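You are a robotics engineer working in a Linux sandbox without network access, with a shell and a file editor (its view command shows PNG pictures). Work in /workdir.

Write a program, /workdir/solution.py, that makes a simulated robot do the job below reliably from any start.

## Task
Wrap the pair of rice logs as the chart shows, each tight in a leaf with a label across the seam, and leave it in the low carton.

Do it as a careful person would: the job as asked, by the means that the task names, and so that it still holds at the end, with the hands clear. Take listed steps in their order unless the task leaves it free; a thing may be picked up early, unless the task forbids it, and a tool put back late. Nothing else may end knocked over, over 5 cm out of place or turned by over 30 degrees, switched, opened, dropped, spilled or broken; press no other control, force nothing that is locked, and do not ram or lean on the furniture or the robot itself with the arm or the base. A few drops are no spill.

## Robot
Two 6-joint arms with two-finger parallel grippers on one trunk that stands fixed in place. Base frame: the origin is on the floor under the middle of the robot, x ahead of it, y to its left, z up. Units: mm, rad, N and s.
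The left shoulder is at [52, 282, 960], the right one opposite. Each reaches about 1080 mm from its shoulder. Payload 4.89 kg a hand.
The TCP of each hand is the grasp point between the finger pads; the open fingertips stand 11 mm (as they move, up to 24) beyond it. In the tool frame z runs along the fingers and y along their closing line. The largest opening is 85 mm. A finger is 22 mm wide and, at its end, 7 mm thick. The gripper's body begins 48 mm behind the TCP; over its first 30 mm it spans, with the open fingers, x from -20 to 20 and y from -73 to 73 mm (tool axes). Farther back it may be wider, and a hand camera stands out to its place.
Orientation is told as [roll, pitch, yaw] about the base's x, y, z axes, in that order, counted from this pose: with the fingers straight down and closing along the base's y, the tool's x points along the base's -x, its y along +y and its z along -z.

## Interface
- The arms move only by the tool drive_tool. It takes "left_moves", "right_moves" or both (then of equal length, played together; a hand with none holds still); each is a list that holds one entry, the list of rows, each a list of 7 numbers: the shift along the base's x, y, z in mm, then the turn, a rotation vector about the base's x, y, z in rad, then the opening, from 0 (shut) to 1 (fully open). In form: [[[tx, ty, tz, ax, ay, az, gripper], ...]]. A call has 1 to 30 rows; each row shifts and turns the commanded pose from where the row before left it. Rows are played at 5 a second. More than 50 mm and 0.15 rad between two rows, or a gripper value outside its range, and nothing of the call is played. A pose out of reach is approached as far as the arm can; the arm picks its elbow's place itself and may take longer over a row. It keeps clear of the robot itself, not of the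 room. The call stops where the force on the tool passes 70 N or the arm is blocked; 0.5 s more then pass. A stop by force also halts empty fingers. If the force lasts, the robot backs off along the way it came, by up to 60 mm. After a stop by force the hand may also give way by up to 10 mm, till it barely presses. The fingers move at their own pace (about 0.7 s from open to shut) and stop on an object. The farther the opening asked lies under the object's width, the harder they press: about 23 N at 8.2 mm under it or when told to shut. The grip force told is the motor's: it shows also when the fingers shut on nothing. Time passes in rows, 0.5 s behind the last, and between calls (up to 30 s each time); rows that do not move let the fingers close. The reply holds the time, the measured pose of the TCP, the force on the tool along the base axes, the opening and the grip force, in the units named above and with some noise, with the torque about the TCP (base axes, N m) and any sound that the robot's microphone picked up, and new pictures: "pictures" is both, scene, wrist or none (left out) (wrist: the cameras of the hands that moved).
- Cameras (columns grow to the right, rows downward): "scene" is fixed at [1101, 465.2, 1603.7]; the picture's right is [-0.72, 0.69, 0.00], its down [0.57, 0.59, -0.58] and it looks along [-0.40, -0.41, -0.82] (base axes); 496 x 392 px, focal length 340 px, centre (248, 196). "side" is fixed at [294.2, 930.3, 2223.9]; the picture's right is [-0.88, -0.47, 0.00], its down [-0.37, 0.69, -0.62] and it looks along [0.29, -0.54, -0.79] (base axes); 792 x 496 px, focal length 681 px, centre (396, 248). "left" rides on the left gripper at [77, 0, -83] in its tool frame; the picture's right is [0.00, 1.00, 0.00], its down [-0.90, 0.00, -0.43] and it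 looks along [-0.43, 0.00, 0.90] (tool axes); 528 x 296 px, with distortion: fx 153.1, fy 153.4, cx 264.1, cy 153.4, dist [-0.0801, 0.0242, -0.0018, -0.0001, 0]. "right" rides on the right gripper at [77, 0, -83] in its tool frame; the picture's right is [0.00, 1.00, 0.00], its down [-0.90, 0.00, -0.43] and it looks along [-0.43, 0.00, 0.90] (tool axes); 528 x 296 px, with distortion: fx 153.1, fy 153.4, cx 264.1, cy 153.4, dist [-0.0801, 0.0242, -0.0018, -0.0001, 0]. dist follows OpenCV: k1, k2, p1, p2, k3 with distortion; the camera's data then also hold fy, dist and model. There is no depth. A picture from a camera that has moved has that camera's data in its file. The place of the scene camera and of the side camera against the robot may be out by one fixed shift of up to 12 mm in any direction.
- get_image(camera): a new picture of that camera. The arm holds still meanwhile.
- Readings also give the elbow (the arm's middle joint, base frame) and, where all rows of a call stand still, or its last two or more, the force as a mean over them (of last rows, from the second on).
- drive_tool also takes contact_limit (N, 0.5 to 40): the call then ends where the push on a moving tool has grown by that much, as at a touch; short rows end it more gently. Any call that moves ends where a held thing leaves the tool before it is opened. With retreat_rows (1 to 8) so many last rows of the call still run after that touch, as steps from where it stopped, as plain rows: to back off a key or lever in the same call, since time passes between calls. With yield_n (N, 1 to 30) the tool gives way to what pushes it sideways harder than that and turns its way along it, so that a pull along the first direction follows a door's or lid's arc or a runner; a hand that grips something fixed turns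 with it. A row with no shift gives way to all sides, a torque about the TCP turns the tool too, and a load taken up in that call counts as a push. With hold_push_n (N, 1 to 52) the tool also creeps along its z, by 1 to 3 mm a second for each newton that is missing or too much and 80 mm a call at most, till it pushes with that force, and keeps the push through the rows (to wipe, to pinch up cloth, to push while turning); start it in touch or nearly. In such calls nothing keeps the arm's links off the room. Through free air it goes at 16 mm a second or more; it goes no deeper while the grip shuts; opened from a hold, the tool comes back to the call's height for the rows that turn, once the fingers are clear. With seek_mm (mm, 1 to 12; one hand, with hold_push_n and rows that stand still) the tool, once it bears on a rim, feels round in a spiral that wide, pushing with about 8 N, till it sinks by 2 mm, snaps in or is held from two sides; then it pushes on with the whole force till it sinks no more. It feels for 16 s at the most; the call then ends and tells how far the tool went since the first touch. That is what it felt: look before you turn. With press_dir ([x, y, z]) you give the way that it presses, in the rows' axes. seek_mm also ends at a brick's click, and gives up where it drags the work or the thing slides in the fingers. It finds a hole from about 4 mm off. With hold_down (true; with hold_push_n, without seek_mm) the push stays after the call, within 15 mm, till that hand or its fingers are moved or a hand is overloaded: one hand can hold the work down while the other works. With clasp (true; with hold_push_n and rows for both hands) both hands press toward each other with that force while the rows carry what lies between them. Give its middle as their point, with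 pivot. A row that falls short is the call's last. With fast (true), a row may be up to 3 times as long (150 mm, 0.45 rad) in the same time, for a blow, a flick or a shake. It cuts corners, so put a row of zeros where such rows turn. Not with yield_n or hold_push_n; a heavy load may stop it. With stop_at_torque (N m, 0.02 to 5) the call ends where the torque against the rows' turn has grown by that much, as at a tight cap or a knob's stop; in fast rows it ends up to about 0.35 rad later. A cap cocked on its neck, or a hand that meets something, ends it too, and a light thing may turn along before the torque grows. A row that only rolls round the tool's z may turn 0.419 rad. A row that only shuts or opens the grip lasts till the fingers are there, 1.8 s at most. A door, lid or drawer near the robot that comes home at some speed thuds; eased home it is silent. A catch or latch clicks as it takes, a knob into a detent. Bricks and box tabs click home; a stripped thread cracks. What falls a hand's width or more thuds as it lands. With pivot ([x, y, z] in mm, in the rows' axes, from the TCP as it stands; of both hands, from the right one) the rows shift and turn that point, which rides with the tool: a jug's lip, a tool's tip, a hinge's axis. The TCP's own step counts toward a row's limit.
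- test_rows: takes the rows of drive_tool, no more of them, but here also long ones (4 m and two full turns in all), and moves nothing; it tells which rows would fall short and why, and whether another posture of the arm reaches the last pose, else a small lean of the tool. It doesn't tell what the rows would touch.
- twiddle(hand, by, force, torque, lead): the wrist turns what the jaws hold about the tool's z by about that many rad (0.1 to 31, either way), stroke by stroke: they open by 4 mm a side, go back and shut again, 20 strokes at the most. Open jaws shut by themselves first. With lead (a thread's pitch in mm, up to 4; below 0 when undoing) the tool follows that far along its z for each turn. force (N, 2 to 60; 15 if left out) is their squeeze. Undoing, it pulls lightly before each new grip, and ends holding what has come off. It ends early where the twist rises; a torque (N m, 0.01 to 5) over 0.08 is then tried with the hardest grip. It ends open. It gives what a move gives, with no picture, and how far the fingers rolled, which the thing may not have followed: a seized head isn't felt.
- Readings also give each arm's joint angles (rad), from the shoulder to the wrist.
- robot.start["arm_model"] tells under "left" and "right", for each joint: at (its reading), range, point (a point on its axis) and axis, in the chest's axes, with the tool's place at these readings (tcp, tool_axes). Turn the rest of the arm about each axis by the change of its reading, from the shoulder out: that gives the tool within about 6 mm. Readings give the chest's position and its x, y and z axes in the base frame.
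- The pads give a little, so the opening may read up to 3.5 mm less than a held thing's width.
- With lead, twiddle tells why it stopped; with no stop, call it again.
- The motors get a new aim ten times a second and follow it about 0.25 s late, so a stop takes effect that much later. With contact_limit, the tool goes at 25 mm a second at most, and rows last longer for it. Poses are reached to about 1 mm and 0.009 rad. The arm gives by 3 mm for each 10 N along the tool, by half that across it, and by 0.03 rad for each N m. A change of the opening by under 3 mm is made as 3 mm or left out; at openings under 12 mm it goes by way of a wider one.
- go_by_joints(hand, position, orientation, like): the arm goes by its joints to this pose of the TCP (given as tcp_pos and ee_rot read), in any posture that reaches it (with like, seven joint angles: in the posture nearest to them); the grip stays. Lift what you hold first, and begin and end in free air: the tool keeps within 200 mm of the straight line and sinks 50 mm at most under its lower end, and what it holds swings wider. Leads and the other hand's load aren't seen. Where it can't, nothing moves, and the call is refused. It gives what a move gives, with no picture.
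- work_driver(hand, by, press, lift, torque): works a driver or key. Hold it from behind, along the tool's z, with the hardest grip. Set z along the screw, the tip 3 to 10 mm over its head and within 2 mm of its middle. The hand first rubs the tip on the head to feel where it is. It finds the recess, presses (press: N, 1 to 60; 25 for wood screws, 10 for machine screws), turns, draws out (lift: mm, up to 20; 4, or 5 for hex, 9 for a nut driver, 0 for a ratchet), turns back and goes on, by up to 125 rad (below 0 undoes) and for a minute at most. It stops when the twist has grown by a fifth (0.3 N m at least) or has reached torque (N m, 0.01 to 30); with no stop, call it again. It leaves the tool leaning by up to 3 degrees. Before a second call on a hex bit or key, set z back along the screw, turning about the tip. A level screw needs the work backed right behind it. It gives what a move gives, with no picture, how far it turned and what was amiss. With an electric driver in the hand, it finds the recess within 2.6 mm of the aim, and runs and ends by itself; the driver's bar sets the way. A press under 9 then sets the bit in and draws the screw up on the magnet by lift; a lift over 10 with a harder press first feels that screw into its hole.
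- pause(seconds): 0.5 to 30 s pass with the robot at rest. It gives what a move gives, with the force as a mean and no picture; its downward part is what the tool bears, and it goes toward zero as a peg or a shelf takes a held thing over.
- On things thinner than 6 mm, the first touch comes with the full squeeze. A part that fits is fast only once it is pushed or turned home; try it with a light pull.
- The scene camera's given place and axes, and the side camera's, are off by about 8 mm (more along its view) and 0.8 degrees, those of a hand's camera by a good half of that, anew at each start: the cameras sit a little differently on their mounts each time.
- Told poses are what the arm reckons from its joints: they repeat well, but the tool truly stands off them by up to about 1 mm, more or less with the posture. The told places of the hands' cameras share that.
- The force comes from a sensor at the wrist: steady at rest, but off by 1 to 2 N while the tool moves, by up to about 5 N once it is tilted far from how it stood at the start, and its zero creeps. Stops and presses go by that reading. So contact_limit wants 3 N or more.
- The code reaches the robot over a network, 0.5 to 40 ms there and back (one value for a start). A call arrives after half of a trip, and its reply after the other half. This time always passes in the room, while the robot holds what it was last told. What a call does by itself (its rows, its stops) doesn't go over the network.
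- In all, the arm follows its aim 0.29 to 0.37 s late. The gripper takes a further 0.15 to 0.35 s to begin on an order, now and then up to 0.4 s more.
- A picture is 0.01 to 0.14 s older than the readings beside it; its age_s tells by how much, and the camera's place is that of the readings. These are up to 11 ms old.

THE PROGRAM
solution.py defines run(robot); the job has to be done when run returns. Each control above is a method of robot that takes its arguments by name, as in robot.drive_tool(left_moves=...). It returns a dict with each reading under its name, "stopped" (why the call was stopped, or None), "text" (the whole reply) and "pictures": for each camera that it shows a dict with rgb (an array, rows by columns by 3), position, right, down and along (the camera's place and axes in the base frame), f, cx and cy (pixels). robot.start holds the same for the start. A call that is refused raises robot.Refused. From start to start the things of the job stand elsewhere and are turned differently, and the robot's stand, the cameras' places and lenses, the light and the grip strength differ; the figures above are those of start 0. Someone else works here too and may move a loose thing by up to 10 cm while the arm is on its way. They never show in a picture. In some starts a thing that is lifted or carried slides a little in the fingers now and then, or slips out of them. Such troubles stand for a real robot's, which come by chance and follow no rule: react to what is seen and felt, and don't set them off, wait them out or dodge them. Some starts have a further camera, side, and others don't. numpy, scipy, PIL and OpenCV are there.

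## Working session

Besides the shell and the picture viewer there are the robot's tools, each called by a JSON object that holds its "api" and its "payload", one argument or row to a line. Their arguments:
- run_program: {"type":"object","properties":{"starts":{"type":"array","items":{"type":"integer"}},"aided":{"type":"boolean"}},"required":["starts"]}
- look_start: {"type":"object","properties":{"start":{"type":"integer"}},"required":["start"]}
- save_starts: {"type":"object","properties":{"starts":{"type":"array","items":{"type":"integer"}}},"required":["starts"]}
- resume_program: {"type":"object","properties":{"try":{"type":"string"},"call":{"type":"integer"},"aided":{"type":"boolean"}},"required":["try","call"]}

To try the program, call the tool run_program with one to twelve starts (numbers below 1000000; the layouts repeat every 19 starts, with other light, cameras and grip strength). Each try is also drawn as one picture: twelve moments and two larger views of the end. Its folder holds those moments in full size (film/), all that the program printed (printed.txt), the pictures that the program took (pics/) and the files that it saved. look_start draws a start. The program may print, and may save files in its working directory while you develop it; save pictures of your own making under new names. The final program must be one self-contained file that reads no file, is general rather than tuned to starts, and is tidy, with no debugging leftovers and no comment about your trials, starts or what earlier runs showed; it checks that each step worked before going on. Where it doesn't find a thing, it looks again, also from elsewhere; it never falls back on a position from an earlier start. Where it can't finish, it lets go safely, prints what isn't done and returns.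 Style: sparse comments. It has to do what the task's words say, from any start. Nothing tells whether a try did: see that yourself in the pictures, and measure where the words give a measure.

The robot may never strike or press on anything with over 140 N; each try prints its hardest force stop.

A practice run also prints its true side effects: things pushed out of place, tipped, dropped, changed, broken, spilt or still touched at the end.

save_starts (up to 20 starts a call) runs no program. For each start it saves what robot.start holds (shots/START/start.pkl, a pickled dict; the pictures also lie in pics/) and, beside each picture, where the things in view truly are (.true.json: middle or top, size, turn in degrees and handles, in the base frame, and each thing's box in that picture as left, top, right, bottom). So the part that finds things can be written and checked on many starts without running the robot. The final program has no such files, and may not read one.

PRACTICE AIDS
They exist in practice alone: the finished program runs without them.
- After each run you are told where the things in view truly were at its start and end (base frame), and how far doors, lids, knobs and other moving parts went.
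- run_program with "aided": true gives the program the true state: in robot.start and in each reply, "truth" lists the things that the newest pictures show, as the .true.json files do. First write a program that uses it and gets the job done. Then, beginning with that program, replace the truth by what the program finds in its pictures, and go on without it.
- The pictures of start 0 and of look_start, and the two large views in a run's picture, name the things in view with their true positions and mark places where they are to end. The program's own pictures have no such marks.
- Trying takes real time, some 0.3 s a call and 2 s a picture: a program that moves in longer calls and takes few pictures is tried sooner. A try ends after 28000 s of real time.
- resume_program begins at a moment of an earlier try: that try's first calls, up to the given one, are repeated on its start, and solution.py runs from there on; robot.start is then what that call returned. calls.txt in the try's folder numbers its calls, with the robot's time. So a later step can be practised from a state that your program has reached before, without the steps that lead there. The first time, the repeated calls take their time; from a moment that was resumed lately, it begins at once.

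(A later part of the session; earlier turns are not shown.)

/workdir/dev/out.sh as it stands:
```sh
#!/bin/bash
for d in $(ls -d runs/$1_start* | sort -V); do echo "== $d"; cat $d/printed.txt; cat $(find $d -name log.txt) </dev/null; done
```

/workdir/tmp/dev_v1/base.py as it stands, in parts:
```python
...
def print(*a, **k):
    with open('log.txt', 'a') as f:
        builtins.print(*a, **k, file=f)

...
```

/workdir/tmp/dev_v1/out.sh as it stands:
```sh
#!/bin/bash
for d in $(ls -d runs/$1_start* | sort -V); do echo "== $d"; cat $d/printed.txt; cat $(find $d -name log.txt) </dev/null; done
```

```bash
cd /workdir && for s in 224 228; do echo == $s; grep -v -e '^cal' -e '^bed fit' runs/022_start$s/log.txt | sed 's/np.float64//; s/array//; s/ fit 1.00//' | cut -c1-175 | awk 'NR<=52'; done
```

```text
== 224
board [-0.4 -0.2  0. ] -0.1 fit 0.86
log t59 Fz1 w56.1 g6
bed [27.7  5. ] 0.9
lane [-8. 68.] -88 left 0
fold t84 Fz1 w34.9 g11 | in(17/19 h2 b-0) out(55/56 h0 b-0) top 35 log(-0 3 h17) box 33
hung t86 Fz0 w34.9 g11 | in(17/19 h72 b0) out(10/10 h0 b-1) top 105 log(-0 3 h87) box 33
hung t90 Fz-0 w34.9 g11 | in(101/107 h88 b-4) out(74/80 h12 b3) top 120 log(84 0 h102) box 34
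hung t92 Fz-0 w34.9 g11 | in(42/48 h45 b-3) out(63/69 h0 b5) top 79 log(26 0 h61) box 35
hung t95 Fz-0 w35.7 g15 | in(-3/4 h5 b-4) out(34/37 h0 b2) top 51 log(-1 0 h32) box 47
hung t98 Fz4 w35.3 g13 | in(-8/-5 h0 b-4) out(33/36 h0 b2) top 37 log(-7 0 h18) box 46
drawn t100 Fz3 w35.3 g13 | in(-23/-19 h0 b-3) out(28/30 h0 b2) top 37 log(-22 1 h18) box 46
hung t101 Fz3 w42.4 g0 | in(-23/-19 h1 b-3) out(28/30 h0 b2) top 37 log(-21 1 h18) box 46
roll [-21.2   0.4] yaw -0.6 tail 48 turn 180 0.78 | in(-23/-19 h1 b-3) out(28/30 h0 b2) top 36 log(-19 1 h18) box 47
take t110 Fz4 w36.8 g10
roll [-5.  -1.6] yaw 1.1 tail 27 turn 180 0.64 | in(-21/-20 h10 b-3) out(23/26 h0 b2) top 36 log(-4 0 h18) box 35
take t122 Fz3 w37.2 g14
roll [-41.6   0.1] yaw 1.5 tail 16 turn 180 0.84 | in(-55/-55 h28 b-2) out(-34/-31 h0 b4) top 36 log(-41 1 h18) box 46
label skew 0 t141 Fz2 w1.3 g41
roll [-41.7  -0. ] yaw 1.3 tail 16 turn 180 0.77 | in(-55/-55 h28 b-2) out(-34/-31 h0 b4) top 36 log(-41 1 h18) box 46 label(36/35 h12 b-2)(-25/-25 h0 b-1)
laid (([-22.8,  -1.1]), (0.3)) 1.00 | in(-55/-55 h28 b-2) out(-34/-31 h0 b4) top 36 log(-41 1 h18) box 46 label(36/35 h12 b-2)(-25/-25 h0 b-1)
take t160 Fz0 w36.8 g16
hung t162 Fz-1 w36.3 g14 | in(-25/-25 h50 b-3) out(-8/-4 h7 b2) top 62 log(-8 0 h44) box 46 label(36/36 h12 b-1)(-25/-24 h0 b-1)
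landed t165 Fz0 w36.3 g14 | in(-35/-36 h24 b-4) out(-5/-4 h0 b1) top 36 log(-18 -0 h18) box 47 label(35/35 h12 b-2)(-25/-25 h0 b-2)
hung t167 Fz1 w37.2 g17 | in(-25/-27 h31 b-3) out(-8/-6 h0 b2) top 36 log(-13 0 h18) box 46 label(29/29 h20 b-2)(-27/-27 h2 b-1)
hung t167 Fz1 w37.2 g17 | in(-25/-27 h31 b-3) out(-8/-6 h0 b2) top 36 log(-13 0 h18) box 46 label(34/34 h2 b-1)(-27/-27 h2 b-1)
hung t167 Fz1 w37.2 g17 | in(-25/-27 h31 b-3) out(-7/-6 h0 b2) top 36 log(-13 0 h18) box 46 label(34/35 h3 b-1)(-27/-27 h2 b-1)
hung t176 Fz0 w36.3 g14 | in(-3/-6 h36 b-3) out(-10/-8 h0 b2) top 37 log(-2 0 h18) box 36 label(32/33 h2 b-1)(-24/-24 h14 b-1)
roll [-0.3 -0.3] yaw -0.4 tail 17 turn 180 0.91 | in(3/-0 h36 b-4) out(-11/-9 h0 b1) top 37 log(1 -0 h18) box 36 label(32/33 h2 b-1)(-22/-21 h17 b-1)
take t196 Fz0 w36.8 g12
roll [12.2 -0.5] yaw -0.7 tail 16 turn -144 0.74 | in(28/26 h29 b-4) out(-7/-7 h13 b2) top 36 log(13 1 h17) box 47 label(29/29 h2 b-1)(-2/-2 h32 b-1)
take t207 Fz1 w36.8 g9
roll [25.7  1.8] yaw -0.5 tail 15 turn -84 fit 0.73 0.64 | in(44/45 h14 b-3) out(12/11 h31 b3) top 38 log(27 1 h18) box 36 label(27/26 h0 b0)(29/30 h40 b-1)
take t219 Fz0 w37.6 g13
roll [29.8 -1.5] yaw 0.2 tail 16 turn 0 fit 0.73 0.52 | in(38/41 h3 b-5) out(29/29 h39 b-0) top 39 log(30 -1 h18) box 46 label(16/16 h6 b-3)(47/47 h30 b-3)
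carry left 0
take t230 Fz1 w36.8 g15
aim [-1.4  1.3  0. ] 0.76
packed [ 0.6 -0.2  0. ] 0 | in(10/13 h2 b-4) out(2/0 h38 b2) top 39 log(2 -0 h18) box 46 label(-13/-12 h6 b-1)(19/18 h30 b-2)
log t252 Fz1 w56.1 g6
bed [28.2  2.6] 2.7
lane [-36.  12.] -91 left 0
fold t277 Fz1 w34.9 g12 | in(19/20 h8 b-0) out(55/55 h0 b-1) top 35 log(-1 -1 h17) box 33
hung t279 Fz-0 w34.9 g11 | in(19/20 h79 b-0) out(25/25 h0 b-1) top 105 log(-1 -1 h87) box 33
hung t282 Fz-1 w34.9 g12 | in(105/107 h94 b-1) out(79/84 h6 b7) top 119 log(86 1 h101) box 34
hung t285 Fz-1 w34.9 g11 | in(46/48 h52 b-1) out(72/77 h0 b7) top 78 log(28 1 h60) box 34
hung t288 Fz0 w35.7 g14 | in(4/10 h10 b-1) out(44/46 h0 b6) top 51 log(1 0 h32) box 47
hung t290 Fz4 w34.9 g12 | in(-0/6 h1 b-1) out(43/47 h0 b6) top 37 log(-5 0 h18) box 44
drawn t292 Fz5 w34.9 g12 | in(-14/-5 h0 b-2) out(36/39 h0 b6) top 37 log(-20 -0 h18) box 45
hung t294 Fz-0 w42.0 g0 | in(-11/0 h1 b-1) out(36/39 h0 b6) top 37 log(-19 -0 h18) box 45
Trying again: the leaf has come open
trouble | in(-126/-123 h2 b-3) out(36/39 h0 b6) top 8 log(-15 -0 h17) box 46
roll [-89.3  10.8] yaw -84.5 tail 44 turn 180 0.73 | in(-126/-123 h2 b-3) out(36/39 h0 b6) top 8 log(-15 -0 h17) box 46
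== 228
board [-0.3  0.5  0. ] 0.0 fit 0.86
log t57 Fz0 w55.9 g7
bed [28.7  0.7] 0.7
lane [-36.  68.] -94 left 0
fold t82 Fz-0 w34.7 g7 | in(19/20 h2 b0) out(53/54 h0 b-0) top 35 log(1 -1 h17) box 33
hung t84 Fz-2 w34.7 g7 | in(19/20 h72 b-0) out(11/12 h0 b0) top 105 log(1 -1 h87) box 33
hung t87 Fz-1 w34.7 g7 | in(105/109 h88 b1) out(89/94 h14 b7) top 120 log(88 1 h102) box 34
hung t90 Fz-0 w34.7 g8 | in(46/50 h46 b1) out(69/72 h0 b9) top 79 log(29 1 h61) box 36
hung t94 Fz-1 w36.1 g12 | in(3/10 h6 b1) out(40/44 h0 b9) top 52 log(3 1 h32) box 46
hung t96 Fz2 w35.6 g11 | in(-3/3 h0 b1) out(39/43 h0 b9) top 38 log(-2 2 h18) box 45
drawn t98 Fz5 w35.6 g10 | in(-17/-12 h1 b1) out(33/36 h0 b8) top 38 log(-17 2 h18) box 46
hung t100 Fz2 w41.6 g0 | in(-1/-1 h4 b2) out(33/36 h0 b8) top 37 log(-23 1 h18) box 38
roll [-24.1   7.6] yaw 1.0 tail 59 turn 180 fit 0.93 0.84 | in(9/9 h58 b6) out(33/36 h0 b8) top 59 log(-26 1 h17) box 33
take t111 Fz3 w36.3 g9
roll [-13.2   6.3] yaw 0.7 tail 12 turn 180 0.92 | in(-7/-6 h1 b5) out(38/37 h0 b6) top 36 log(-10 1 h17) box 47
take t124 Fz0 w34.7 g3
roll [-42.2  -0.5] yaw -0.8 tail 51 turn 180 1.00 | in(-40/-38 h1 b-2) out(8/9 h0 b0) top 36 log(-42 -5 h17) box 47
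take t135 Fz0 w37.3 g11
roll [-23.2  -0.6] yaw -0.8 tail 17 turn 180 1.00 | in(-37/-36 h4 b-2) out(10/10 h0 b-0) top 36 log(-23 -6 h17) box 33
take t148 Fz0 w34.7 g2
roll [-42.4   0.6] yaw -0.4 tail 33 turn 180 1.00 | in(-56/-55 h4 b-1) out(-9/-8 h0 b0) top 36 log(-42 -4 h17) box 33
take t158 Fz0 w37.3 g12
Trying again: the roll does not turn
trouble | in(-58/-59 h20 b-1) out(-23/-24 h0 b0) top 38 log(-40 -4 h17) box 47
roll [-39.8   0.6] yaw -1.1 tail 16 turn 180 0.95 | in(-58/-59 h20 b-1) out(-23/-24 h0 b0) top 38 log(-40 -4 h17) box 47
label skew 0 t182 Fz-2 w1.6 g24
roll [-39.7   0.4] yaw -0.8 tail 16 turn 180 0.97 | in(-58/-59 h20 b-1) out(-23/-24 h0 b0) top 38 log(-40 -4 h17) box 47 label(38/38 h13 b-5)(-22/-21 h0 b-5)
laid (([-21. ,  -3.8]), (-1.1)) 1.00 | in(-58/-59 h20 b-1) out(-23/-24 h0 b0) top 38 log(-40 -4 h17) box 47 label(38/38 h13 b-5)(-22/-21 h0 b-5)
take t202 Fz0 w36.3 g11
hung t204 Fz-0 w36.3 g12 | in(-21/-23 h42 b-5) out(8/7 h4 b-5) top 63 log(-4 -9 h44) box 46 label(38/38 h13 b-5)(-21/-21 h0 b-5)
landed t207 Fz1 w36.3 g12 | in(-32/-33 h17 b-5) out(8/7 h2 b-5) top 38 log(-14 -9 h19) box 46 label(37/37 h13 b-5)(-23/-23 h0 b-5)
hung t208 Fz0 w36.3 g12 | in(-25/-27 h24 b-5) out(7/5 h1 b-5) top 38 log(-8 -10 h19) box 47 label(31/31 h21 b-5)(-24/-24 h3 b-5)
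hung t208 Fz0 w36.3 g12 | in(-25/-27 h24 b-5) out(7/5 h0 b-5) top 38 log(-8 -10 h19) box 47 label(38/37 h1 b-7)(-24/-24 h3 b-5)
hung t208 Fz0 w36.3 g12 | in(-25/-27 h24 b-5) out(7/4 h0 b-5) top 38 log(-8 -10 h19) box 47 label(38/37 h1 b-7)(-25/-24 h2 b-5)
hung t218 Fz-0 w36.8 g13 | in(-5/-7 h34 b-5) out(6/4 h0 b-5) top 37 log(4 -9 h19) box 35 label(36/36 h2 b-6)(-19/-19 h17 b-5)
Trying again: the leaf has come open
trouble | in(33/-15 h11 b36) out(66/22 h91 b-35) top 101 log(36 0 h17) box 35 label(48/29 h120 b-39)(42/59 h62 b-30)
Trying again: the roll is not in sight
trouble | in(93/163 h0 b-76) out(93/164 h0 b90) top 1 log(-7 60 h16) box 33
Trying again: the roll is not in sight
trouble | in(93/163 h0 b-76) out(93/164 h0 b90) top 1 log(-7 60 h16) box 33
Trying again: the roll is not in sight
trouble | in(93/163 h0 b-76) out(93/164 h0 b90) top 1 log(-7 60 h16) box 33
Trying again: the roll is not in sight
trouble | in(93/163 h0 b-76) out(93/164 h0 b90) top 1 log(-7 60 h16) box 33
Traceback (most recent call last):
  File "solution.py", line 1219, in run
    DevJob(robot).run()
    ~~~~~~~~~~~~~~~~~^^
  File "solution.py", line 1153, in run
    self.make_roll(leaves_left)
    ~~~~~~~~~~~~~~^^^^^^^^^^^^^
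```

```bash
cd /workdir && cat > dev/tr.py <<'E'
import sys, json, glob
d = glob.glob(f'runs/{sys.argv[1]}_start{sys.argv[2]}')[0]
t0, t1 = float(sys.argv[3]), float(sys.argv[4])
for l in open(d + '/trace.txt'):
    n, w, t, p, e, r, f, width, g, stop = json.loads(l)
    if t0 <= t <= t1: print(n[0], '%.0f' % t, '<'.join(w[:2]), 'e', *e, 'r', *r, 'F', *['%.0f' % v for v in f], 'w%.1f g%.0f' % (width, g), (stop or '')[:40])
E
python3 dev/tr.py 022 228 0 102; echo; python3 dev/tr.py 022 211 100 120
```

```text
r 2 travel<park e 0.1 -0.3 -0.1 r 0.2 0.2 0.1 F 0 0 -1 w85.1 g0 
l 4 travel<find e -0.3 -0.3 -0.4 r 0.2 0.3 0.2 F -0 0 0 w85.1 g0 
l 7 travel<calibrate e -0.3 -0.5 -0.0 r 0.0 0.2 0.2 F 0 0 1 w85.1 g0 
l 10 travel<calibrate e -0.1 0.0 0.0 r 0.1 0.0 0.0 F -1 0 0 w85.1 g0 
l 14 travel<calibrate e 0.3 -0.7 -0.1 r -0.1 -0.1 0.2 F 0 1 0 w85.1 g0 
l 20 travel<park e 1.1 -0.7 -0.9 r -0.1 -0.0 -0.3 F 0 -0 -0 w85.1 g0 
r 22 travel<survey e 0.3 0.8 -0.2 r -0.0 0.1 0.1 F 0 -1 -0 w85.1 g0 
r 27 travel<calibrate e -0.6 1.2 -0.2 r -0.1 0.0 0.1 F 0 -0 -0 w85.1 g0 
r 30 travel<calibrate e -0.2 1.5 -0.3 r 0.2 0.1 -0.1 F -0 0 -0 w85.1 g0 
r 34 travel<calibrate e -0.7 2.1 0.1 r -0.0 -0.1 0.0 F 0 0 -1 w85.1 g0 
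r 37 travel<find e -0.9 1.6 -0.0 r 0.1 -0.2 0.2 F 1 -0 -0 w85.1 g0 
r 38 travel<find e -0.8 1.8 0.2 r 0.1 -0.2 0.1 F 0 -0 -0 w85.1 g0 
r 39 see_holder<survey e -0.8 1.8 0.2 r 0.1 -0.2 0.1 F 0 -0 -0 w85.1 g0 
r 41 travel<find e -0.4 2.3 0.5 r 0.1 0.3 -0.0 F -0 -0 -1 w85.1 g0 
r 44 travel<park e -0.9 2.5 0.4 r 0.1 -0.4 -0.0 F 0 -0 0 w85.1 g0 
l 48 travel<find e 1.3 0.4 -0.8 r -0.1 0.0 0.1 F -0 0 0 w85.1 g0 
l 51 travel<find e 1.1 -0.9 -0.9 r -0.1 -0.0 -0.1 F -0 0 1 w85.1 g0 
l 52 travel<lay_log e 0.6 -0.8 -1.3 r -0.1 -0.0 -0.2 F 0 0 0 w72.5 g0 
l 55 feel<lay_log e 1.1 -0.9 -1.7 r -0.1 0.1 -0.2 F -0 0 0 w72.5 g0 
l 57 grip<clamp e 1.2 -0.7 -1.2 r -0.1 -0.0 -0.2 F 0 0 0 w55.9 g7 
l 58 lay_log<make_bed e 1.1 -1.1 -1.1 r -0.1 -0.0 -0.2 F -0 0 -1 w55.9 g7 
l 60 travel<lay_log e 1.2 -0.9 -1.2 r 0.1 0.3 0.0 F -0 0 -0 w55.9 g7 
l 61 lay_log<make_bed e 1.0 -0.8 -1.4 r 0.1 0.3 0.0 F -0 0 0 w55.9 g8 
l 62 feel<lay_log e 1.2 -0.8 -1.3 r 0.1 0.3 0.0 F -0 -0 0 w55.9 g7 
l 63 grip<lay_log e 1.2 -0.9 -1.4 r 0.1 0.3 0.0 F -0 0 0 w70.4 g0 
l 65 lay_log<make_bed e 1.0 -0.8 -1.5 r 0.1 0.1 0.0 F -0 0 -0 w85.1 g0 
l 66 travel<find e 0.7 -0.6 -2.2 r 0.1 -0.0 -0.0 F 0 0 0 w85.1 g0 
l 71 travel<fold e 1.5 -1.6 -1.5 r 0.0 0.0 0.1 F 0 -1 2 w0.0 g17 
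l 75 fold<roll_up e 1.8 -1.9 -1.9 r 0.1 -0.1 0.3 F -0 -1 1 w0.0 g17 
l 76 grip<fold e 1.6 -1.1 -1.8 r 0.1 -0.1 0.3 F -0 -1 1 w38.9 g0 
l 80 fold<roll_up e 1.8 -1.4 -1.2 r -0.1 0.2 0.0 F -1 0 0 w39.1 g0 
l 82 grip<clamp e 1.5 -1.3 -1.1 r -0.1 0.2 0.0 F -0 0 -0 w34.7 g7 
l 84 tuck<roll_up e 1.5 -1.0 -1.1 r -0.1 0.2 0.0 F -0 -0 -2 w34.7 g7 
l 87 travel<tuck e 2.0 -2.5 -1.7 r 0.2 0.1 -0.0 F 0 0 -1 w34.7 g7 
l 90 tuck<roll_up e 2.0 -1.7 -1.2 r 0.1 0.2 0.2 F -0 -0 -0 w34.7 g8 
l 94 tuck<roll_up e 1.6 -1.5 -1.5 r -0.2 0.0 -0.3 F -1 -2 -1 w36.1 g12 
l 96 tuck<roll_up e 2.0 -2.2 0.4 r -0.1 -0.2 0.2 F -1 -3 2 w35.6 g11 
l 98 tuck<roll_up e 1.7 -3.8 0.0 r -0.2 -0.2 0.1 F -2 -6 5 w35.6 g10 
l 100 grip<tuck e 1.7 -3.9 1.1 r -0.2 -0.3 0.1 F -0 -1 2 w41.6 g0 

l 100 grip<tuck e 0.4 -0.1 1.1 r -0.3 -0.3 0.2 F 0 2 2 w42.1 g0 
l 103 tuck<roll_up e 1.0 1.0 -1.3 r -0.3 -0.3 0.2 F -0 1 0 w42.1 g0 
l 104 travel<find e 0.9 1.1 -0.8 r 0.0 -0.2 0.2 F -0 -0 -0 w85.0 g0 
l 107 travel<take e 0.5 0.3 -1.2 r 0.0 -0.1 0.2 F 0 -0 -1 w46.1 g0 
l 109 feel<take e 1.3 -0.6 0.9 r -0.2 -0.2 0.2 F -1 -1 2 w46.4 g1 
l 112 grip<clamp e 0.6 -2.3 4.8 r -1.3 0.2 -0.1 F -2 -4 6 w34.9 g4 stopped in row 1 (left hand): the held t
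r 112 grip<let_go e -1.1 -2.0 1.2 r -0.1 0.1 0.1 F 1 0 -0 w85.3 g0 
l 113 feel<let_go e 0.3 -0.2 44.9 r 0.2 0.1 0.0 F -1 -2 2 w34.6 g3 stopped in row 3 (left hand): the force 
l 116 grip<let_go e 0.1 2.2 -0.9 r 0.5 0.2 0.0 F 0 -1 -1 w44.3 g0 
l 117 let_go<make_roll e 0.6 2.3 -0.7 r 0.5 0.2 0.0 F 0 -1 -1 w44.3 g0 
l 118 let_go<make_roll e 0.6 2.4 -1.1 r 0.5 -0.1 0.1 F 0 -0 -1 w44.3 g0 
l 120 travel<find e 0.8 2.9 0.2 r 0.5 -0.2 0.1 F 0 0 -0 w85.3 g0 
```

```bash
cd /workdir && ls runs | cut -d_ -f1 | uniq -c | tr '\n' ' '; echo; cat dev/e13.py | head -70; for r in 013 015; do dev/out.sh $r | cut -c1-170 | head -40; done
```

```text
      1 002       1 003       1 004       1 005       1 006       1 007       1 008       3 009       6 011       6 012       6 013       6 014       6 015       6 016       6 017       6 018      12 019       6 020       4 021       4 022 
def run(robot):
    k = variant(robot)
    s = {0: 108, 1: 114, 2: 120, 4: 108, 5: 114, 6: 120}[k]
    L = Arm(robot, 'left')
    leaves = [Leaf(t) for t in sorted(truth(robot.start, 'leaf'), key=lambda t: -t['centre'][1])]
    for i, (lf, xy) in enumerate(zip(leaves, ((785, 368), (855, 371)))):
        push = (i + k // 3) % 2
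        print('s', s, 'push', push)
        place(L, xy, lf, s)
        fold(L, lf, s, side=-1); st(L)
        g = roll_frame(lf.P(s), np.degrees(lf.yaw))
        line(robot, 'left', g, 'gripped')
        g = roll_frame(lf.P(80, 20), -105)
        L.path([(L.p + 30 * UP + 10 * lf.u, None), (L.p + 90 * UP + 10 * lf.u, None)], step=15)
        L.path([grasp(g, 85, 90, 0)], turn=0.149)
        line(robot, 'left', g, 'air')
        L.path([grasp(g, *w) for w in ((85, 72, 0), (62, 66, 0), (44, 58, 0), (27, 44, 0), (15, 28, 8), (6, 19, 28), (0, 14, 50))], step=8, turn=0.1)
        line(robot, 'left', g, 'swung')
        L.path([grasp(g, -2, 7, 48), grasp(g, -3, 2.7, 45), grasp(g, -5, -0.5, 43)], step=2)
        line(robot, 'left', g, 'down')
        L.path([grasp(g, -22, -0.5, 43)], step=3); st(L)
        line(robot, 'left', g, 'drawn')
        if push:
            push_off(L, g, -21)
        else:
            free(L, g)
        line(robot, 'left', g, 'free')
== runs/013_start0
100 6 45
   t 26 F [0.  0.1 0.6] w 34.6 gf 4.3 gripped  in (119 36 9)(119 -34 8) out (165 35 0)(166 -35 0) top 35 log (100 0 17) yaw 0 [ 0. 33.]
air  in (-73 75 0)(-142 75 0) out (-73 -90 0)(-143 -91 0) top 1 log (87 -0 107) yaw 0 box 33
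laid  in (22 36 15)(21 -34 13) out (72 29 0)(69 -40 0) top 40 log (2 -0 22) yaw 0 box 34
   t 43 F [-1.1  1.1  0.6] w 35.6 gf 5.6 swung  in (11 36 3)(9 -34 1) out (57 29 0)(55 -41 0) top 43 log (2 -0 23) yaw 0 box 46
   t 44 F [-2.6  3.   4.5] w 35.6 gf 5.5 down  in (4 36 1)(2 -34 1) out (55 29 0)(52 -41 0) top 38 log (-3 -1 18) yaw 0 box 46
   t 46 F [-1.3  3.8  3.7] w 35.6 gf 5.7 drawn  in (-12 36 1)(-15 -34 1) out (38 28 1)(36 -42 0) top 37 log (-19 -1 18) yaw 0 box 46
free  in (-11 36 0)(-15 -35 1) out (38 28 0)(36 -42 0) top 36 log (-16 -2 17) yaw 1 box 47
   t 54 F [-0.1  1.1  1. ] w 35.3 gf 4.4    t 57 F [-0.9  0.6  1.8] w 35.6 gf 4.7 free  in (-13 36 2)(-17 -34 5) out (34 28 0)(32 -42 1) top 36 log (-3 -1 18) yaw -10 box
== runs/013_start19
103 6 45
   t 27 F [ 0.5 -0.2  2.5] w 35.2 gf 8.0 gripped  in (122 35 4)(123 -34 3) out (165 35 0)(166 -35 0) top 35 log (104 1 17) yaw 0 [ 0. 33.]
air  in (-73 75 0)(-142 75 0) out (-73 -90 0)(-143 -91 0) top 1 log (86 -1 106) yaw 1 box 33
laid  in (22 36 10)(20 -34 8) out (65 31 0)(66 -39 0) top 40 log (1 -1 22) yaw 1 box 33
   t 43 F [ 0.1 -2.1  1. ] w 35.5 gf 9.1 swung  in (4 35 2)(3 -36 1) out (52 29 0)(50 -40 0) top 42 log (1 -2 23) yaw 1 box 46
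   t 45 F [-0.5  0.1  4. ] w 35.5 gf 8.8 down  in (-2 35 1)(-1 -35 1) out (50 29 0)(48 -40 0) top 37 log (-3 -2 18) yaw 1 box 46
SHORT left [784.9  99.9 798.3] [786.7 102.7 800.7]
   t 47 F [-0.8  1.8  5.5] w 35.5 gf 8.8 drawn  in (-18 34 1)(-17 -36 1) out (34 29 0)(32 -41 0) top 37 log (-19 -2 18) yaw 1 box 46
SHORT left [784.9  99.9 798.3] [786.8 102.9 801. ]
free  in (-17 34 0)(-17 -36 1) out (34 29 0)(32 -41 0) top 36 log (-16 -2 18) yaw 1 box 46
   t 55 F [ 0.7  1.  -0.1] w 35.5 gf 7.3    t 58 F [-1.1 -3.5  1.7] w 36.0 gf 10.7 free  in (-17 34 6)(-18 -35 8) out (30 29 0)(28 -42 1) top 36 log (-1 -2 18) yaw -6 box
== runs/013_start38
106 6 45
   t 27 F [-0.1 -0.3  0. ] w 34.8 gf 4.6 gripped  in (126 37 7)(126 -34 6) out (165 35 0)(166 -36 0) top 35 log (107 0 17) yaw 0 [ 0. 33.]
air  in (-73 75 0)(-142 75 0) out (-73 -90 0)(-143 -91 0) top 1 log (86 -1 106) yaw 0 box 34
laid  in (23 36 14)(19 -33 11) out (68 28 0)(64 -43 0) top 40 log (1 -2 22) yaw 0 box 33
   t 43 F [ 0.1  0.1 -1.9] w 35.6 gf 5.4 swung  in (9 36 2)(4 -33 1) out (54 28 0)(50 -42 1) top 43 log (1 -2 23) yaw 0 box 46
   t 44 F [-0.5  1.   2.1] w 35.6 gf 5.9 down  in (2 37 0)(-2 -33 1) out (51 28 0)(48 -42 0) top 37 log (-4 -2 18) yaw 0 box 47
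   t 46 F [1.7 3.6 2.8] w 35.6 gf 6.2 drawn  in (-13 36 0)(-18 -34 1) out (36 28 0)(34 -41 0) top 37 log (-19 -2 18) yaw 0 box 46
SHORT left [784.9  99.9 798.3] [786.8 102.9 800.7]
free  in (-12 36 0)(-17 -34 1) out (37 28 0)(34 -41 0) top 37 log (-17 -2 17) yaw 0 box 47
   t 55 F [0.3 0.8 0.4] w 35.2 gf 3.9    t 58 F [0.4 0.8 0.5] w 35.6 gf 6.7 free  in (-15 36 2)(-18 -33 7) out (33 28 0)(30 -42 1) top 36 log (-3 -2 18) yaw -14 box 34
== runs/013_start57
100 10 55
   t 26 F [0.7 0.2 0.3] w 32.9 gf 0.0 gripped  in (135 34 1)(136 -35 2) out (173 34 0)(174 -35 0) top 27
air  in (47 67 1)(-24 67 0) out (46 -98 0)(-23 -98 0) top 1 log (242 45 -5) yaw 88 box 47
laid  in (47 67 1)(-24 67 0) out (46 -98 0)(-23 -98 0) top 1 log (242 45 -5) yaw 88 box 47
   t 43 F [4.6 1.4 2.2] w 32.9 gf 0.1 swung  in (47 67 1)(-24 67 0) out (46 -98 0)(-23 -98 0) top 1 log (242 45 -5) yaw 88 box 47
   t 45 F [3.9 1.  3. ] w 32.9 gf 0.0 down  in (47 67 1)(-24 67 0) out (46 -98 0)(-23 -98 0) top 1 log (242 45 -5) yaw 88 box 47
== runs/015_start0
s 108 push 0
[Fz0 w34.6 g4] gripped   in(20/20 h2 b0) out(57/58 h0 b0) top 35 log(1 0 h17) box 34
air       in(102/108 h93 b-3) out(63/67 h16 b5) top 125 log(84 -1 h108) box 33
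swung     in(-1/5 h6 b-2) out(38/43 h0 b6) top 52 log(-1 -0 h32) box 47
down      in(-9/-5 h0 b-3) out(35/40 h0 b7) top 37 log(-6 1 h18) box 46
[Fz2 w35.3 g5] drawn     in(-24/-21 h0 b-3) out(25/29 h0 b7) top 37 log(-22 -0 h18) box 46
free      in(-24/-21 h0 b-3) out(25/29 h0 b7) top 36 log(-19 0 h17) box 47
s 108 push 1
[Fz0 w34.6 g4] gripped   in(19/20 h2 b0) out(57/57 h0 b-0) top 35 log(1 1 h17) box 33
air       in(102/106 h92 b-4) out(62/67 h16 b4) top 125 log(83 -2 h107) box 34
swung     in(-1/4 h4 b-2) out(38/42 h0 b5) top 51 log(-2 -0 h31) box 47
down      in(-9/-6 h0 b-3) out(37/40 h0 b5) top 37 log(-7 -0 h18) box 46
[Fz1 w35.3 g5] drawn     in(-25/-21 h0 b-3) out(26/29 h1 b5) top 37 log(-22 -1 h18) box 46
free      in(-130/-127 h34 b-3) out(26/29 h0 b5) top 35 log(-33 -0 h17) box 33
== runs/015_start19
s 114 push 0
[Fz0 w34.8 g8] gripped   in(23/24 h1 b1) out(51/52 h0 b0) top 35 log(-0 1 h17) box 34
air       in(106/108 h92 b-1) out(77/78 h20 b1) top 126 log(86 0 h108) box 33
swung     in(1/3 h4 b-1) out(39/38 h0 b1) top 52 log(1 0 h32) box 47
down      in(-6/-7 h1 b-0) out(35/34 h0 b1) top 38 log(-4 1 h18) box 46
[Fz1 w35.5 g9] drawn     in(-18/-18 h1 b-0) out(28/27 h0 b1) top 38 log(-21 1 h18) box 46
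free      in(-20/-20 h1 b-0) out(28/27 h0 b1) top 36 log(-18 1 h17) box 47
s 114 push 1
[Fz0 w34.8 g5] gripped   in(21/20 h1 b-1) out(51/51 h0 b-0) top 35 log(-1 -1 h17) box 34
air       in(106/110 h92 b-2) out(81/85 h20 b6) top 126 log(86 -0 h108) box 34
swung     in(0/7 h4 b-2) out(37/41 h0 b6) top 52 log(1 1 h31) box 47
down      in(-6/-3 h0 b-2) out(36/39 h0 b6) top 38 log(-3 0 h18) box 46
[Fz1 w35.2 g10] drawn     in(-22/-20 h0 b-2) out(28/30 h0 b5) top 38 log(-19 0 h18) box 46
free      in(-128/-125 h35 b-2) out(27/30 h0 b5) top 37 log(-30 0 h17) box 33
== runs/015_start38
s 120 push 0
[Fz3 w35.2 g7] gripped   in(28/26 h1 b-2) out(45/46 h0 b0) top 35 log(1 0 h17) box 34
air       in(106/107 h90 b-5) out(81/86 h22 b6) top 125 log(85 -1 h107) box 33
swung     in(-2/4 h2 b-4) out(29/31 h0 b3) top 52 log(-0 0 h31) box 47
down      in(-9/-6 h0 b-4) out(27/29 h0 b4) top 38 log(-4 0 h18) box 46
[Fz4 w35.6 g7] drawn     in(-22/-21 h0 b-4) out(25/27 h0 b4) top 38 log(-21 -0 h18) box 46
free      in(-22/-22 h0 b-5) out(25/27 h0 b4) top 36 log(-18 -0 h18) box 47
s 120 push 1
[Fz3 w34.8 g5] gripped   in(19/20 h2 b-2) out(45/46 h0 b0) top 35 log(1 -0 h17) box 33
```

```bash
cd /workdir && head -50 dev/e16.py | cut -c1-200; for r in 017 018; do dev/out.sh $r | grep -v SHORT | cut -c1-150 | head -44; done
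```

```text
def run(robot):
    k = variant(robot)
    s = {0: 106, 1: 112, 2: 118, 4: 106, 5: 112, 6: 118}[k]
    deep = (0.5, 2.5)[k // 3 > 0]
    print('s', s, 'deep', deep)
    L, Rr = Arm(robot, 'left'), Arm(robot, 'right')
    lf = Leaf(max(truth(robot.start, 'leaf'), key=lambda t: t['centre'][1]))
    place(L, (785, 368), lf, s)
    watch_side(Rr, lf, 80)
    g = roll_frame(lf.P(s), np.degrees(lf.yaw))
    f = lambda *a: finger(lf, *a, side=1)
    L.path([f(-30, 40, 45, 0)])
    L.path([f(-15, -12, 45, 0), f(3, -13, 45, 0), f(12, 3, 45, 0), f(28, 24, 40, 0), f(s - 55, 38, 25, 0)], step=12)
    W = 66
    L.path([f(s - 50, 39, 22, 20), f(s - 40, 40, 20, 43), f(s - 30, 40, 18, W), f(s - 10, 39, 18, W)], step=10)
    line(robot, 'right', g, 'over')
    L.path([f(s + 6, 37, 17, W), f(s + 13, 34.5, 15, W), f(s + 19.5, 27, 9, W), f(s + 21, 20, 3, W), f(s + 21, 17 - deep, 0, W)], step=6, turn=0.08)
    line(robot, 'right', g, 'down')
    L.path([f(s + 21 - (W - w) / 20, 17 - deep, 0, w) for w in np.linspace(W, 39, 7)[1:]])
    line(robot, 'right', g, 'narrow')
    L.go(g=33 / 85); st(L)
    line(robot, 'right', g, 'gripped')
    g = roll_frame(lf.P(75, -12), np.degrees(lf.yaw) + 90)
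    G = lambda *a: grasp(g, *a, deep=deep, side=1)
    Rr.go(Rr.p - 60 * lf.v + 30 * UP)
    L.path([(L.p + 30 * UP + 10 * lf.u, None), (L.p + 90 * UP + 10 * lf.u, None)], step=15)
    L.path([G(85, 90, 0)], turn=0.149)
    watch_near(Rr, lf)
    line(robot, 'left', g, 'air')
    L.path([G(*w) for w in ((85, 72, 0), (62, 66, 0), (44, 58, 0), (27, 44, 3), (15, 30, 15))], step=8, turn=0.1)
    line(robot, 'right', g, 'laid')
    L.path([G(*w) for w in ((6, 20, 35), (0, 15, 52))], step=8, turn=0.1)
    line(robot, 'right', g, 'swung')
    low = 36 + (3 - deep) * 2.7
    L.path([G(-2, 8, 50), G(-4, 3.5, 45), G(-6, -0.5, low)], step=2)
    line(robot, 'right', g, 'down')
    L.path([G(-22, -0.5, low)], step=3); st(L)
    line(robot, 'right', g, 'drawn')
    L.go(g=42 / 85)
    line(robot, 'right', g, 'opened')
    p = L.p + 3 * UP
    q = p + 14 * g.u + 7 * UP
    L.path([(p + g.u, None), (q, None), (q - 25 * L.R[:, 2], None)], step=6)
    line(robot, 'right', g, 'free')
== runs/017_start0
s 110 t 38 deep 3
[Fz1 w56.4 g4] [Fz0 w56.4 g4] over      in(23/24 h48 b1) out(55/56 h0 b0) top 49 log(1 0 h17) box 33
tilted    in(41/42 h23 b0) out(55/56 h0 b0) top 35 log(1 0 h17) box 33
upright   in(25/26 h1 b0) out(55/56 h0 b0) top 35 log(1 0 h17) box 33
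[Fz1 w34.6 g5] gripped   in(21/22 h1 b0) out(55/56 h0 b0) top 35 log(-0 0 h17) box 33
air       in(106/104 h92 b2) out(107/105 h30 b-4) top 126 log(85 1 h108) box 33
laid      in(29/28 h26 b3) out(60/57 h0 b-4) top 66 log(14 0 h47) box 40
swung     in(-0/-3 h6 b2) out(34/31 h0 b-6) top 53 log(-0 0 h33) box 48
down      in(-6/-8 h1 b2) out(34/31 h0 b-5) top 38 log(-6 -0 h18) box 46
[Fz4 w35.6 g6] drawn     in(-22/-23 h1 b2) out(28/28 h0 b-3) top 37 log(-22 -0 h18) box 46
[Fz1 w36.0 g7] pivoted   in(-21/-23 h2 b2) out(24/24 h0 b-2) top 41 log(-18 -0 h22) box 47
free      in(8/10 h53 b-2) out(23/24 h0 b-2) top 54 log(-30 -1 h17) box 33
== runs/017_start19
s 116 t 38 deep 3
[Fz0 w54.5 g0] [Fz-0 w54.5 g0] over      in(18/18 h47 b0) out(58/58 h0 b-1) top 48
tilted    in(43/44 h26 b1) out(66/66 h0 b-1) top 33
upright   in(47/48 h2 b-0) out(66/66 h0 b-1) top 26
[Fz-0 w33.5 g0] gripped   in(44/44 h1 b0) out(66/66 h0 b-1) top 27
air       in(48/-22 h0 b58) out(46/-24 h0 b-107) top 2
laid      in(48/-22 h0 b58) out(46/-24 h0 b-107) top 2
swung     in(48/-22 h0 b58) out(46/-24 h0 b-107) top 2
down      in(48/-22 h0 b58) out(46/-24 h0 b-107) top 2
[Fz0 w33.5 g0] drawn     in(48/-22 h0 b58) out(46/-24 h0 b-107) top 2
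[Fz-0 w33.5 g0] pivoted   in(48/-22 h0 b58) out(46/-24 h0 b-107) top 2
free      in(48/-22 h0 b58) out(46/-24 h0 b-107) top 2
== runs/017_start38
s 122 t 38 deep 3
[Fz1 w56.4 g4] [Fz1 w56.4 g4] over      in(27/30 h42 b1) out(43/44 h0 b0) top 43 log(1 0 h17) box 34
tilted    in(33/34 h24 b-1) out(43/44 h0 b0) top 35 log(1 0 h17) box 33
upright   in(22/24 h2 b-1) out(43/44 h0 b0) top 35 log(1 0 h17) box 33
[Fz0 w34.8 g5] gripped   in(17/20 h2 b-1) out(43/45 h0 b1) top 35 log(-0 0 h17) box 34
air       in(106/105 h92 b-1) out(106/106 h38 b-4) top 126 log(86 -0 h108) box 34
laid      in(33/30 h28 b0) out(52/51 h0 b-3) top 65 log(16 1 h47) box 39
swung     in(4/0 h7 b-1) out(28/29 h0 b-4) top 53 log(1 -1 h33) box 47
down      in(-3/-4 h0 b-1) out(27/27 h0 b-4) top 38 log(-5 -0 h18) box 45
[Fz2 w35.6 g6] drawn     in(-17/-18 h0 b-1) out(26/27 h0 b-3) top 38 log(-20 -0 h18) box 45
[Fz-2 w36.0 g7] pivoted   in(-19/-20 h2 b-0) out(21/22 h0 b-2) top 42 log(-17 0 h21) box 47
free      in(2/6 h62 b-2) out(22/22 h0 b-2) top 65 log(-28 0 h17) box 33
== runs/017_start76
s 110 t 30 deep 2
[Fz-0 w54.5 g0] [Fz-0 w54.5 g0] over      in(2/2 h46 b1) out(66/67 h0 b0) top 47
tilted    in(38/39 h20 b0) out(66/68 h0 b0) top 20
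upright   in(41/42 h12 b1) out(66/67 h0 b0) top 18
== runs/018_start0
s 106 deep 0.5
[Fz1 w56.4 g4] [Fz0 w56.4 g4] over      in(24/24 h47 b1) out(59/60 h0 b0) top 48 log(-0 -0 h17) box 34
down      in(25/26 h12 b1) out(59/60 h0 b0) top 37 log(-0 -0 h17) box 34
narrow    in(21/23 h11 b2) out(59/60 h0 b0) top 41 log(-0 -0 h17) box 33
[Fz0 w34.6 g5] gripped   in(19/19 h10 b2) out(59/60 h0 b0) top 41 log(1 0 h17) box 33
air       in(105/106 h102 b1) out(72/70 h15 b-3) top 130 log(86 -1 h108) box 33
laid      in(34/33 h36 b1) out(64/61 h0 b-4) top 72 log(16 -1 h47) box 38
swung     in(9/7 h13 b1) out(44/44 h0 b-3) top 58 log(2 -2 h33) box 47
down      in(6/2 h1 b1) out(44/44 h0 b-4) top 44 log(-5 -2 h18) box 46
[Fz4 w35.6 g7] drawn     in(-8/-13 h1 b1) out(31/31 h0 b-4) top 44 log(-20 -2 h18) box 46
opened    in(-8/-13 h1 b1) out(31/31 h0 b-4) top 36 log(-18 -2 h18) box 47
free      in(-128/-127 h34 b-2) out(31/31 h0 b-4) top 36 log(-16 -2 h17) box 46
== runs/018_start19
s 112 deep 0.5
[Fz2 w56.5 g4] [Fz-1 w56.5 g4] over      in(25/26 h44 b1) out(53/54 h0 b0) top 45 log(1 0 h17) box 33
down      in(25/26 h9 b-1) out(53/54 h0 b0) top 37 log(1 0 h17) box 33
narrow    in(21/24 h8 b-1) out(53/54 h0 b0) top 42 log(1 0 h17) box 33
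[Fz3 w34.8 g6] gripped   in(17/20 h8 b-0) out(53/54 h0 b0) top 43 log(1 0 h17) box 33
air       in(104/104 h98 b1) out(73/70 h22 b-1) top 132 log(85 1 h107) box 33
laid      in(31/31 h33 b1) out(55/55 h0 b-2) top 74 log(15 0 h47) box 39
swung     in(5/4 h11 b1) out(36/36 h0 b-1) top 58 log(1 0 h32) box 47
down      in(-0/-1 h0 b0) out(35/36 h0 b-1) top 44 log(-5 -0 h18) box 46
[Fz4 w35.5 g10] drawn     in(-15/-17 h0 b1) out(23/23 h0 b-1) top 44 log(-21 -0 h18) box 46
opened    in(-15/-16 h0 b1) out(23/23 h0 b-1) top 37 log(-19 -0 h18) box 46
free      in(-15/-17 h1 b1) out(23/23 h0 b-1) top 36 log(-17 0 h17) box 47
== runs/018_start38
s 118 deep 0.5
[Fz2 w56.4 g4] [Fz4 w56.8 g4] over      in(28/30 h40 b1) out(47/47 h0 b-1) top 41 log(1 -2 h17) box 33
down      in(25/27 h8 b-0) out(47/47 h0 b-1) top 38 log(1 -2 h17) box 33
narrow    in(18/20 h7 b-1) out(47/47 h0 b-1) top 44 log(-1 -2 h17) box 33
[Fz0 w34.8 g5] gripped   in(16/18 h6 b-1) out(47/47 h0 b-1) top 44 log(-1 -2 h17) box 33
air       in(104/105 h98 b0) out(74/74 h26 b0) top 135 log(85 -1 h108) box 34
laid      in(32/32 h32 b1) out(48/49 h0 b0) top 76 log(16 -1 h48) box 39
swung     in(5/4 h10 b-0) out(33/32 h0 b-2) top 59 log(2 -2 h32) box 47
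down      in(-0/-1 h0 b0) out(33/34 h0 b-2) top 46 log(-4 -2 h18) box 46
[Fz2 w36.0 g8] drawn     in(-15/-16 h0 b0) out(21/20 h0 b-3) top 46 log(-19 -2 h18) box 46
opened    in(-15/-16 h1 b0) out(21/20 h0 b-3) top 39 log(-20 -2 h18) box 44
free      in(-15/-16 h1 b0) out(21/20 h0 b-3) top 36 log(-16 -2 h17) box 47
== runs/018_start76
s 106 deep 2.5
[Fz2 w56.0 g7] [Fz2 w56.0 g6] over      in(-6/-4 h51 b0) out(59/60 h0 b0) top 52 log(1 0 h17) box 34
down      in(33/32 h2 b1) out(59/60 h0 b0) top 35 log(1 0 h17) box 34
narrow    in(30/31 h3 b1) out(58/58 h0 b-0) top 36 log(-0 -0 h17) box 34
```

```bash
cd /workdir; ls; ls dev; ls runs | tail -30; wc -l dev/*.py
```

```text
dev
pics
runs
shots
solution.py
start0
tmp
base.py
chk.py
core.py
dbg.py
dev.py
dry.py
dry2.py
e1.py
e10.py
e11.py
e12.py
e13.py
e14.py
e15.py
e16.py
e2.py
e20.py
e3.py
e4.py
e5.py
e6.py
e7.py
e8.py
e9.py
job.py
kin.py
lay.py
mk.sh
mont.py
off.py
out.sh
prof.py
side.sh
tr.py
vis.py
018_start19
018_start38
018_start76
018_start95
019_start190
019_start191
019_start192
019_start193
019_start194
019_start195
019_start196
019_start197
019_start198
019_start199
019_start200
019_start201
020_start209
020_start210
020_start211
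020_start216
020_start218
020_start224
021_start210
021_start211
021_start224
021_start228
022_start210
022_start211
022_start224
022_start228
   417 dev/base.py
    14 dev/chk.py
   226 dev/core.py
     8 dev/dbg.py
    61 dev/dev.py
    33 dev/dry.py
    67 dev/dry2.py
    20 dev/e1.py
    37 dev/e10.py
    32 dev/e11.py
    43 dev/e12.py
    27 dev/e13.py
    25 dev/e14.py
    42 dev/e15.py
    44 dev/e16.py
    24 dev/e2.py
    28 dev/e20.py
    34 dev/e3.py
    31 dev/e4.py
    33 dev/e5.py
    30 dev/e6.py
    33 dev/e7.py
    26 dev/e8.py
    28 dev/e9.py
   539 dev/job.py
    29 dev/kin.py
    18 dev/lay.py
    17 dev/mont.py
    45 dev/off.py
    19 dev/prof.py
     6 dev/tr.py
   389 dev/vis.py
  2425 total
```

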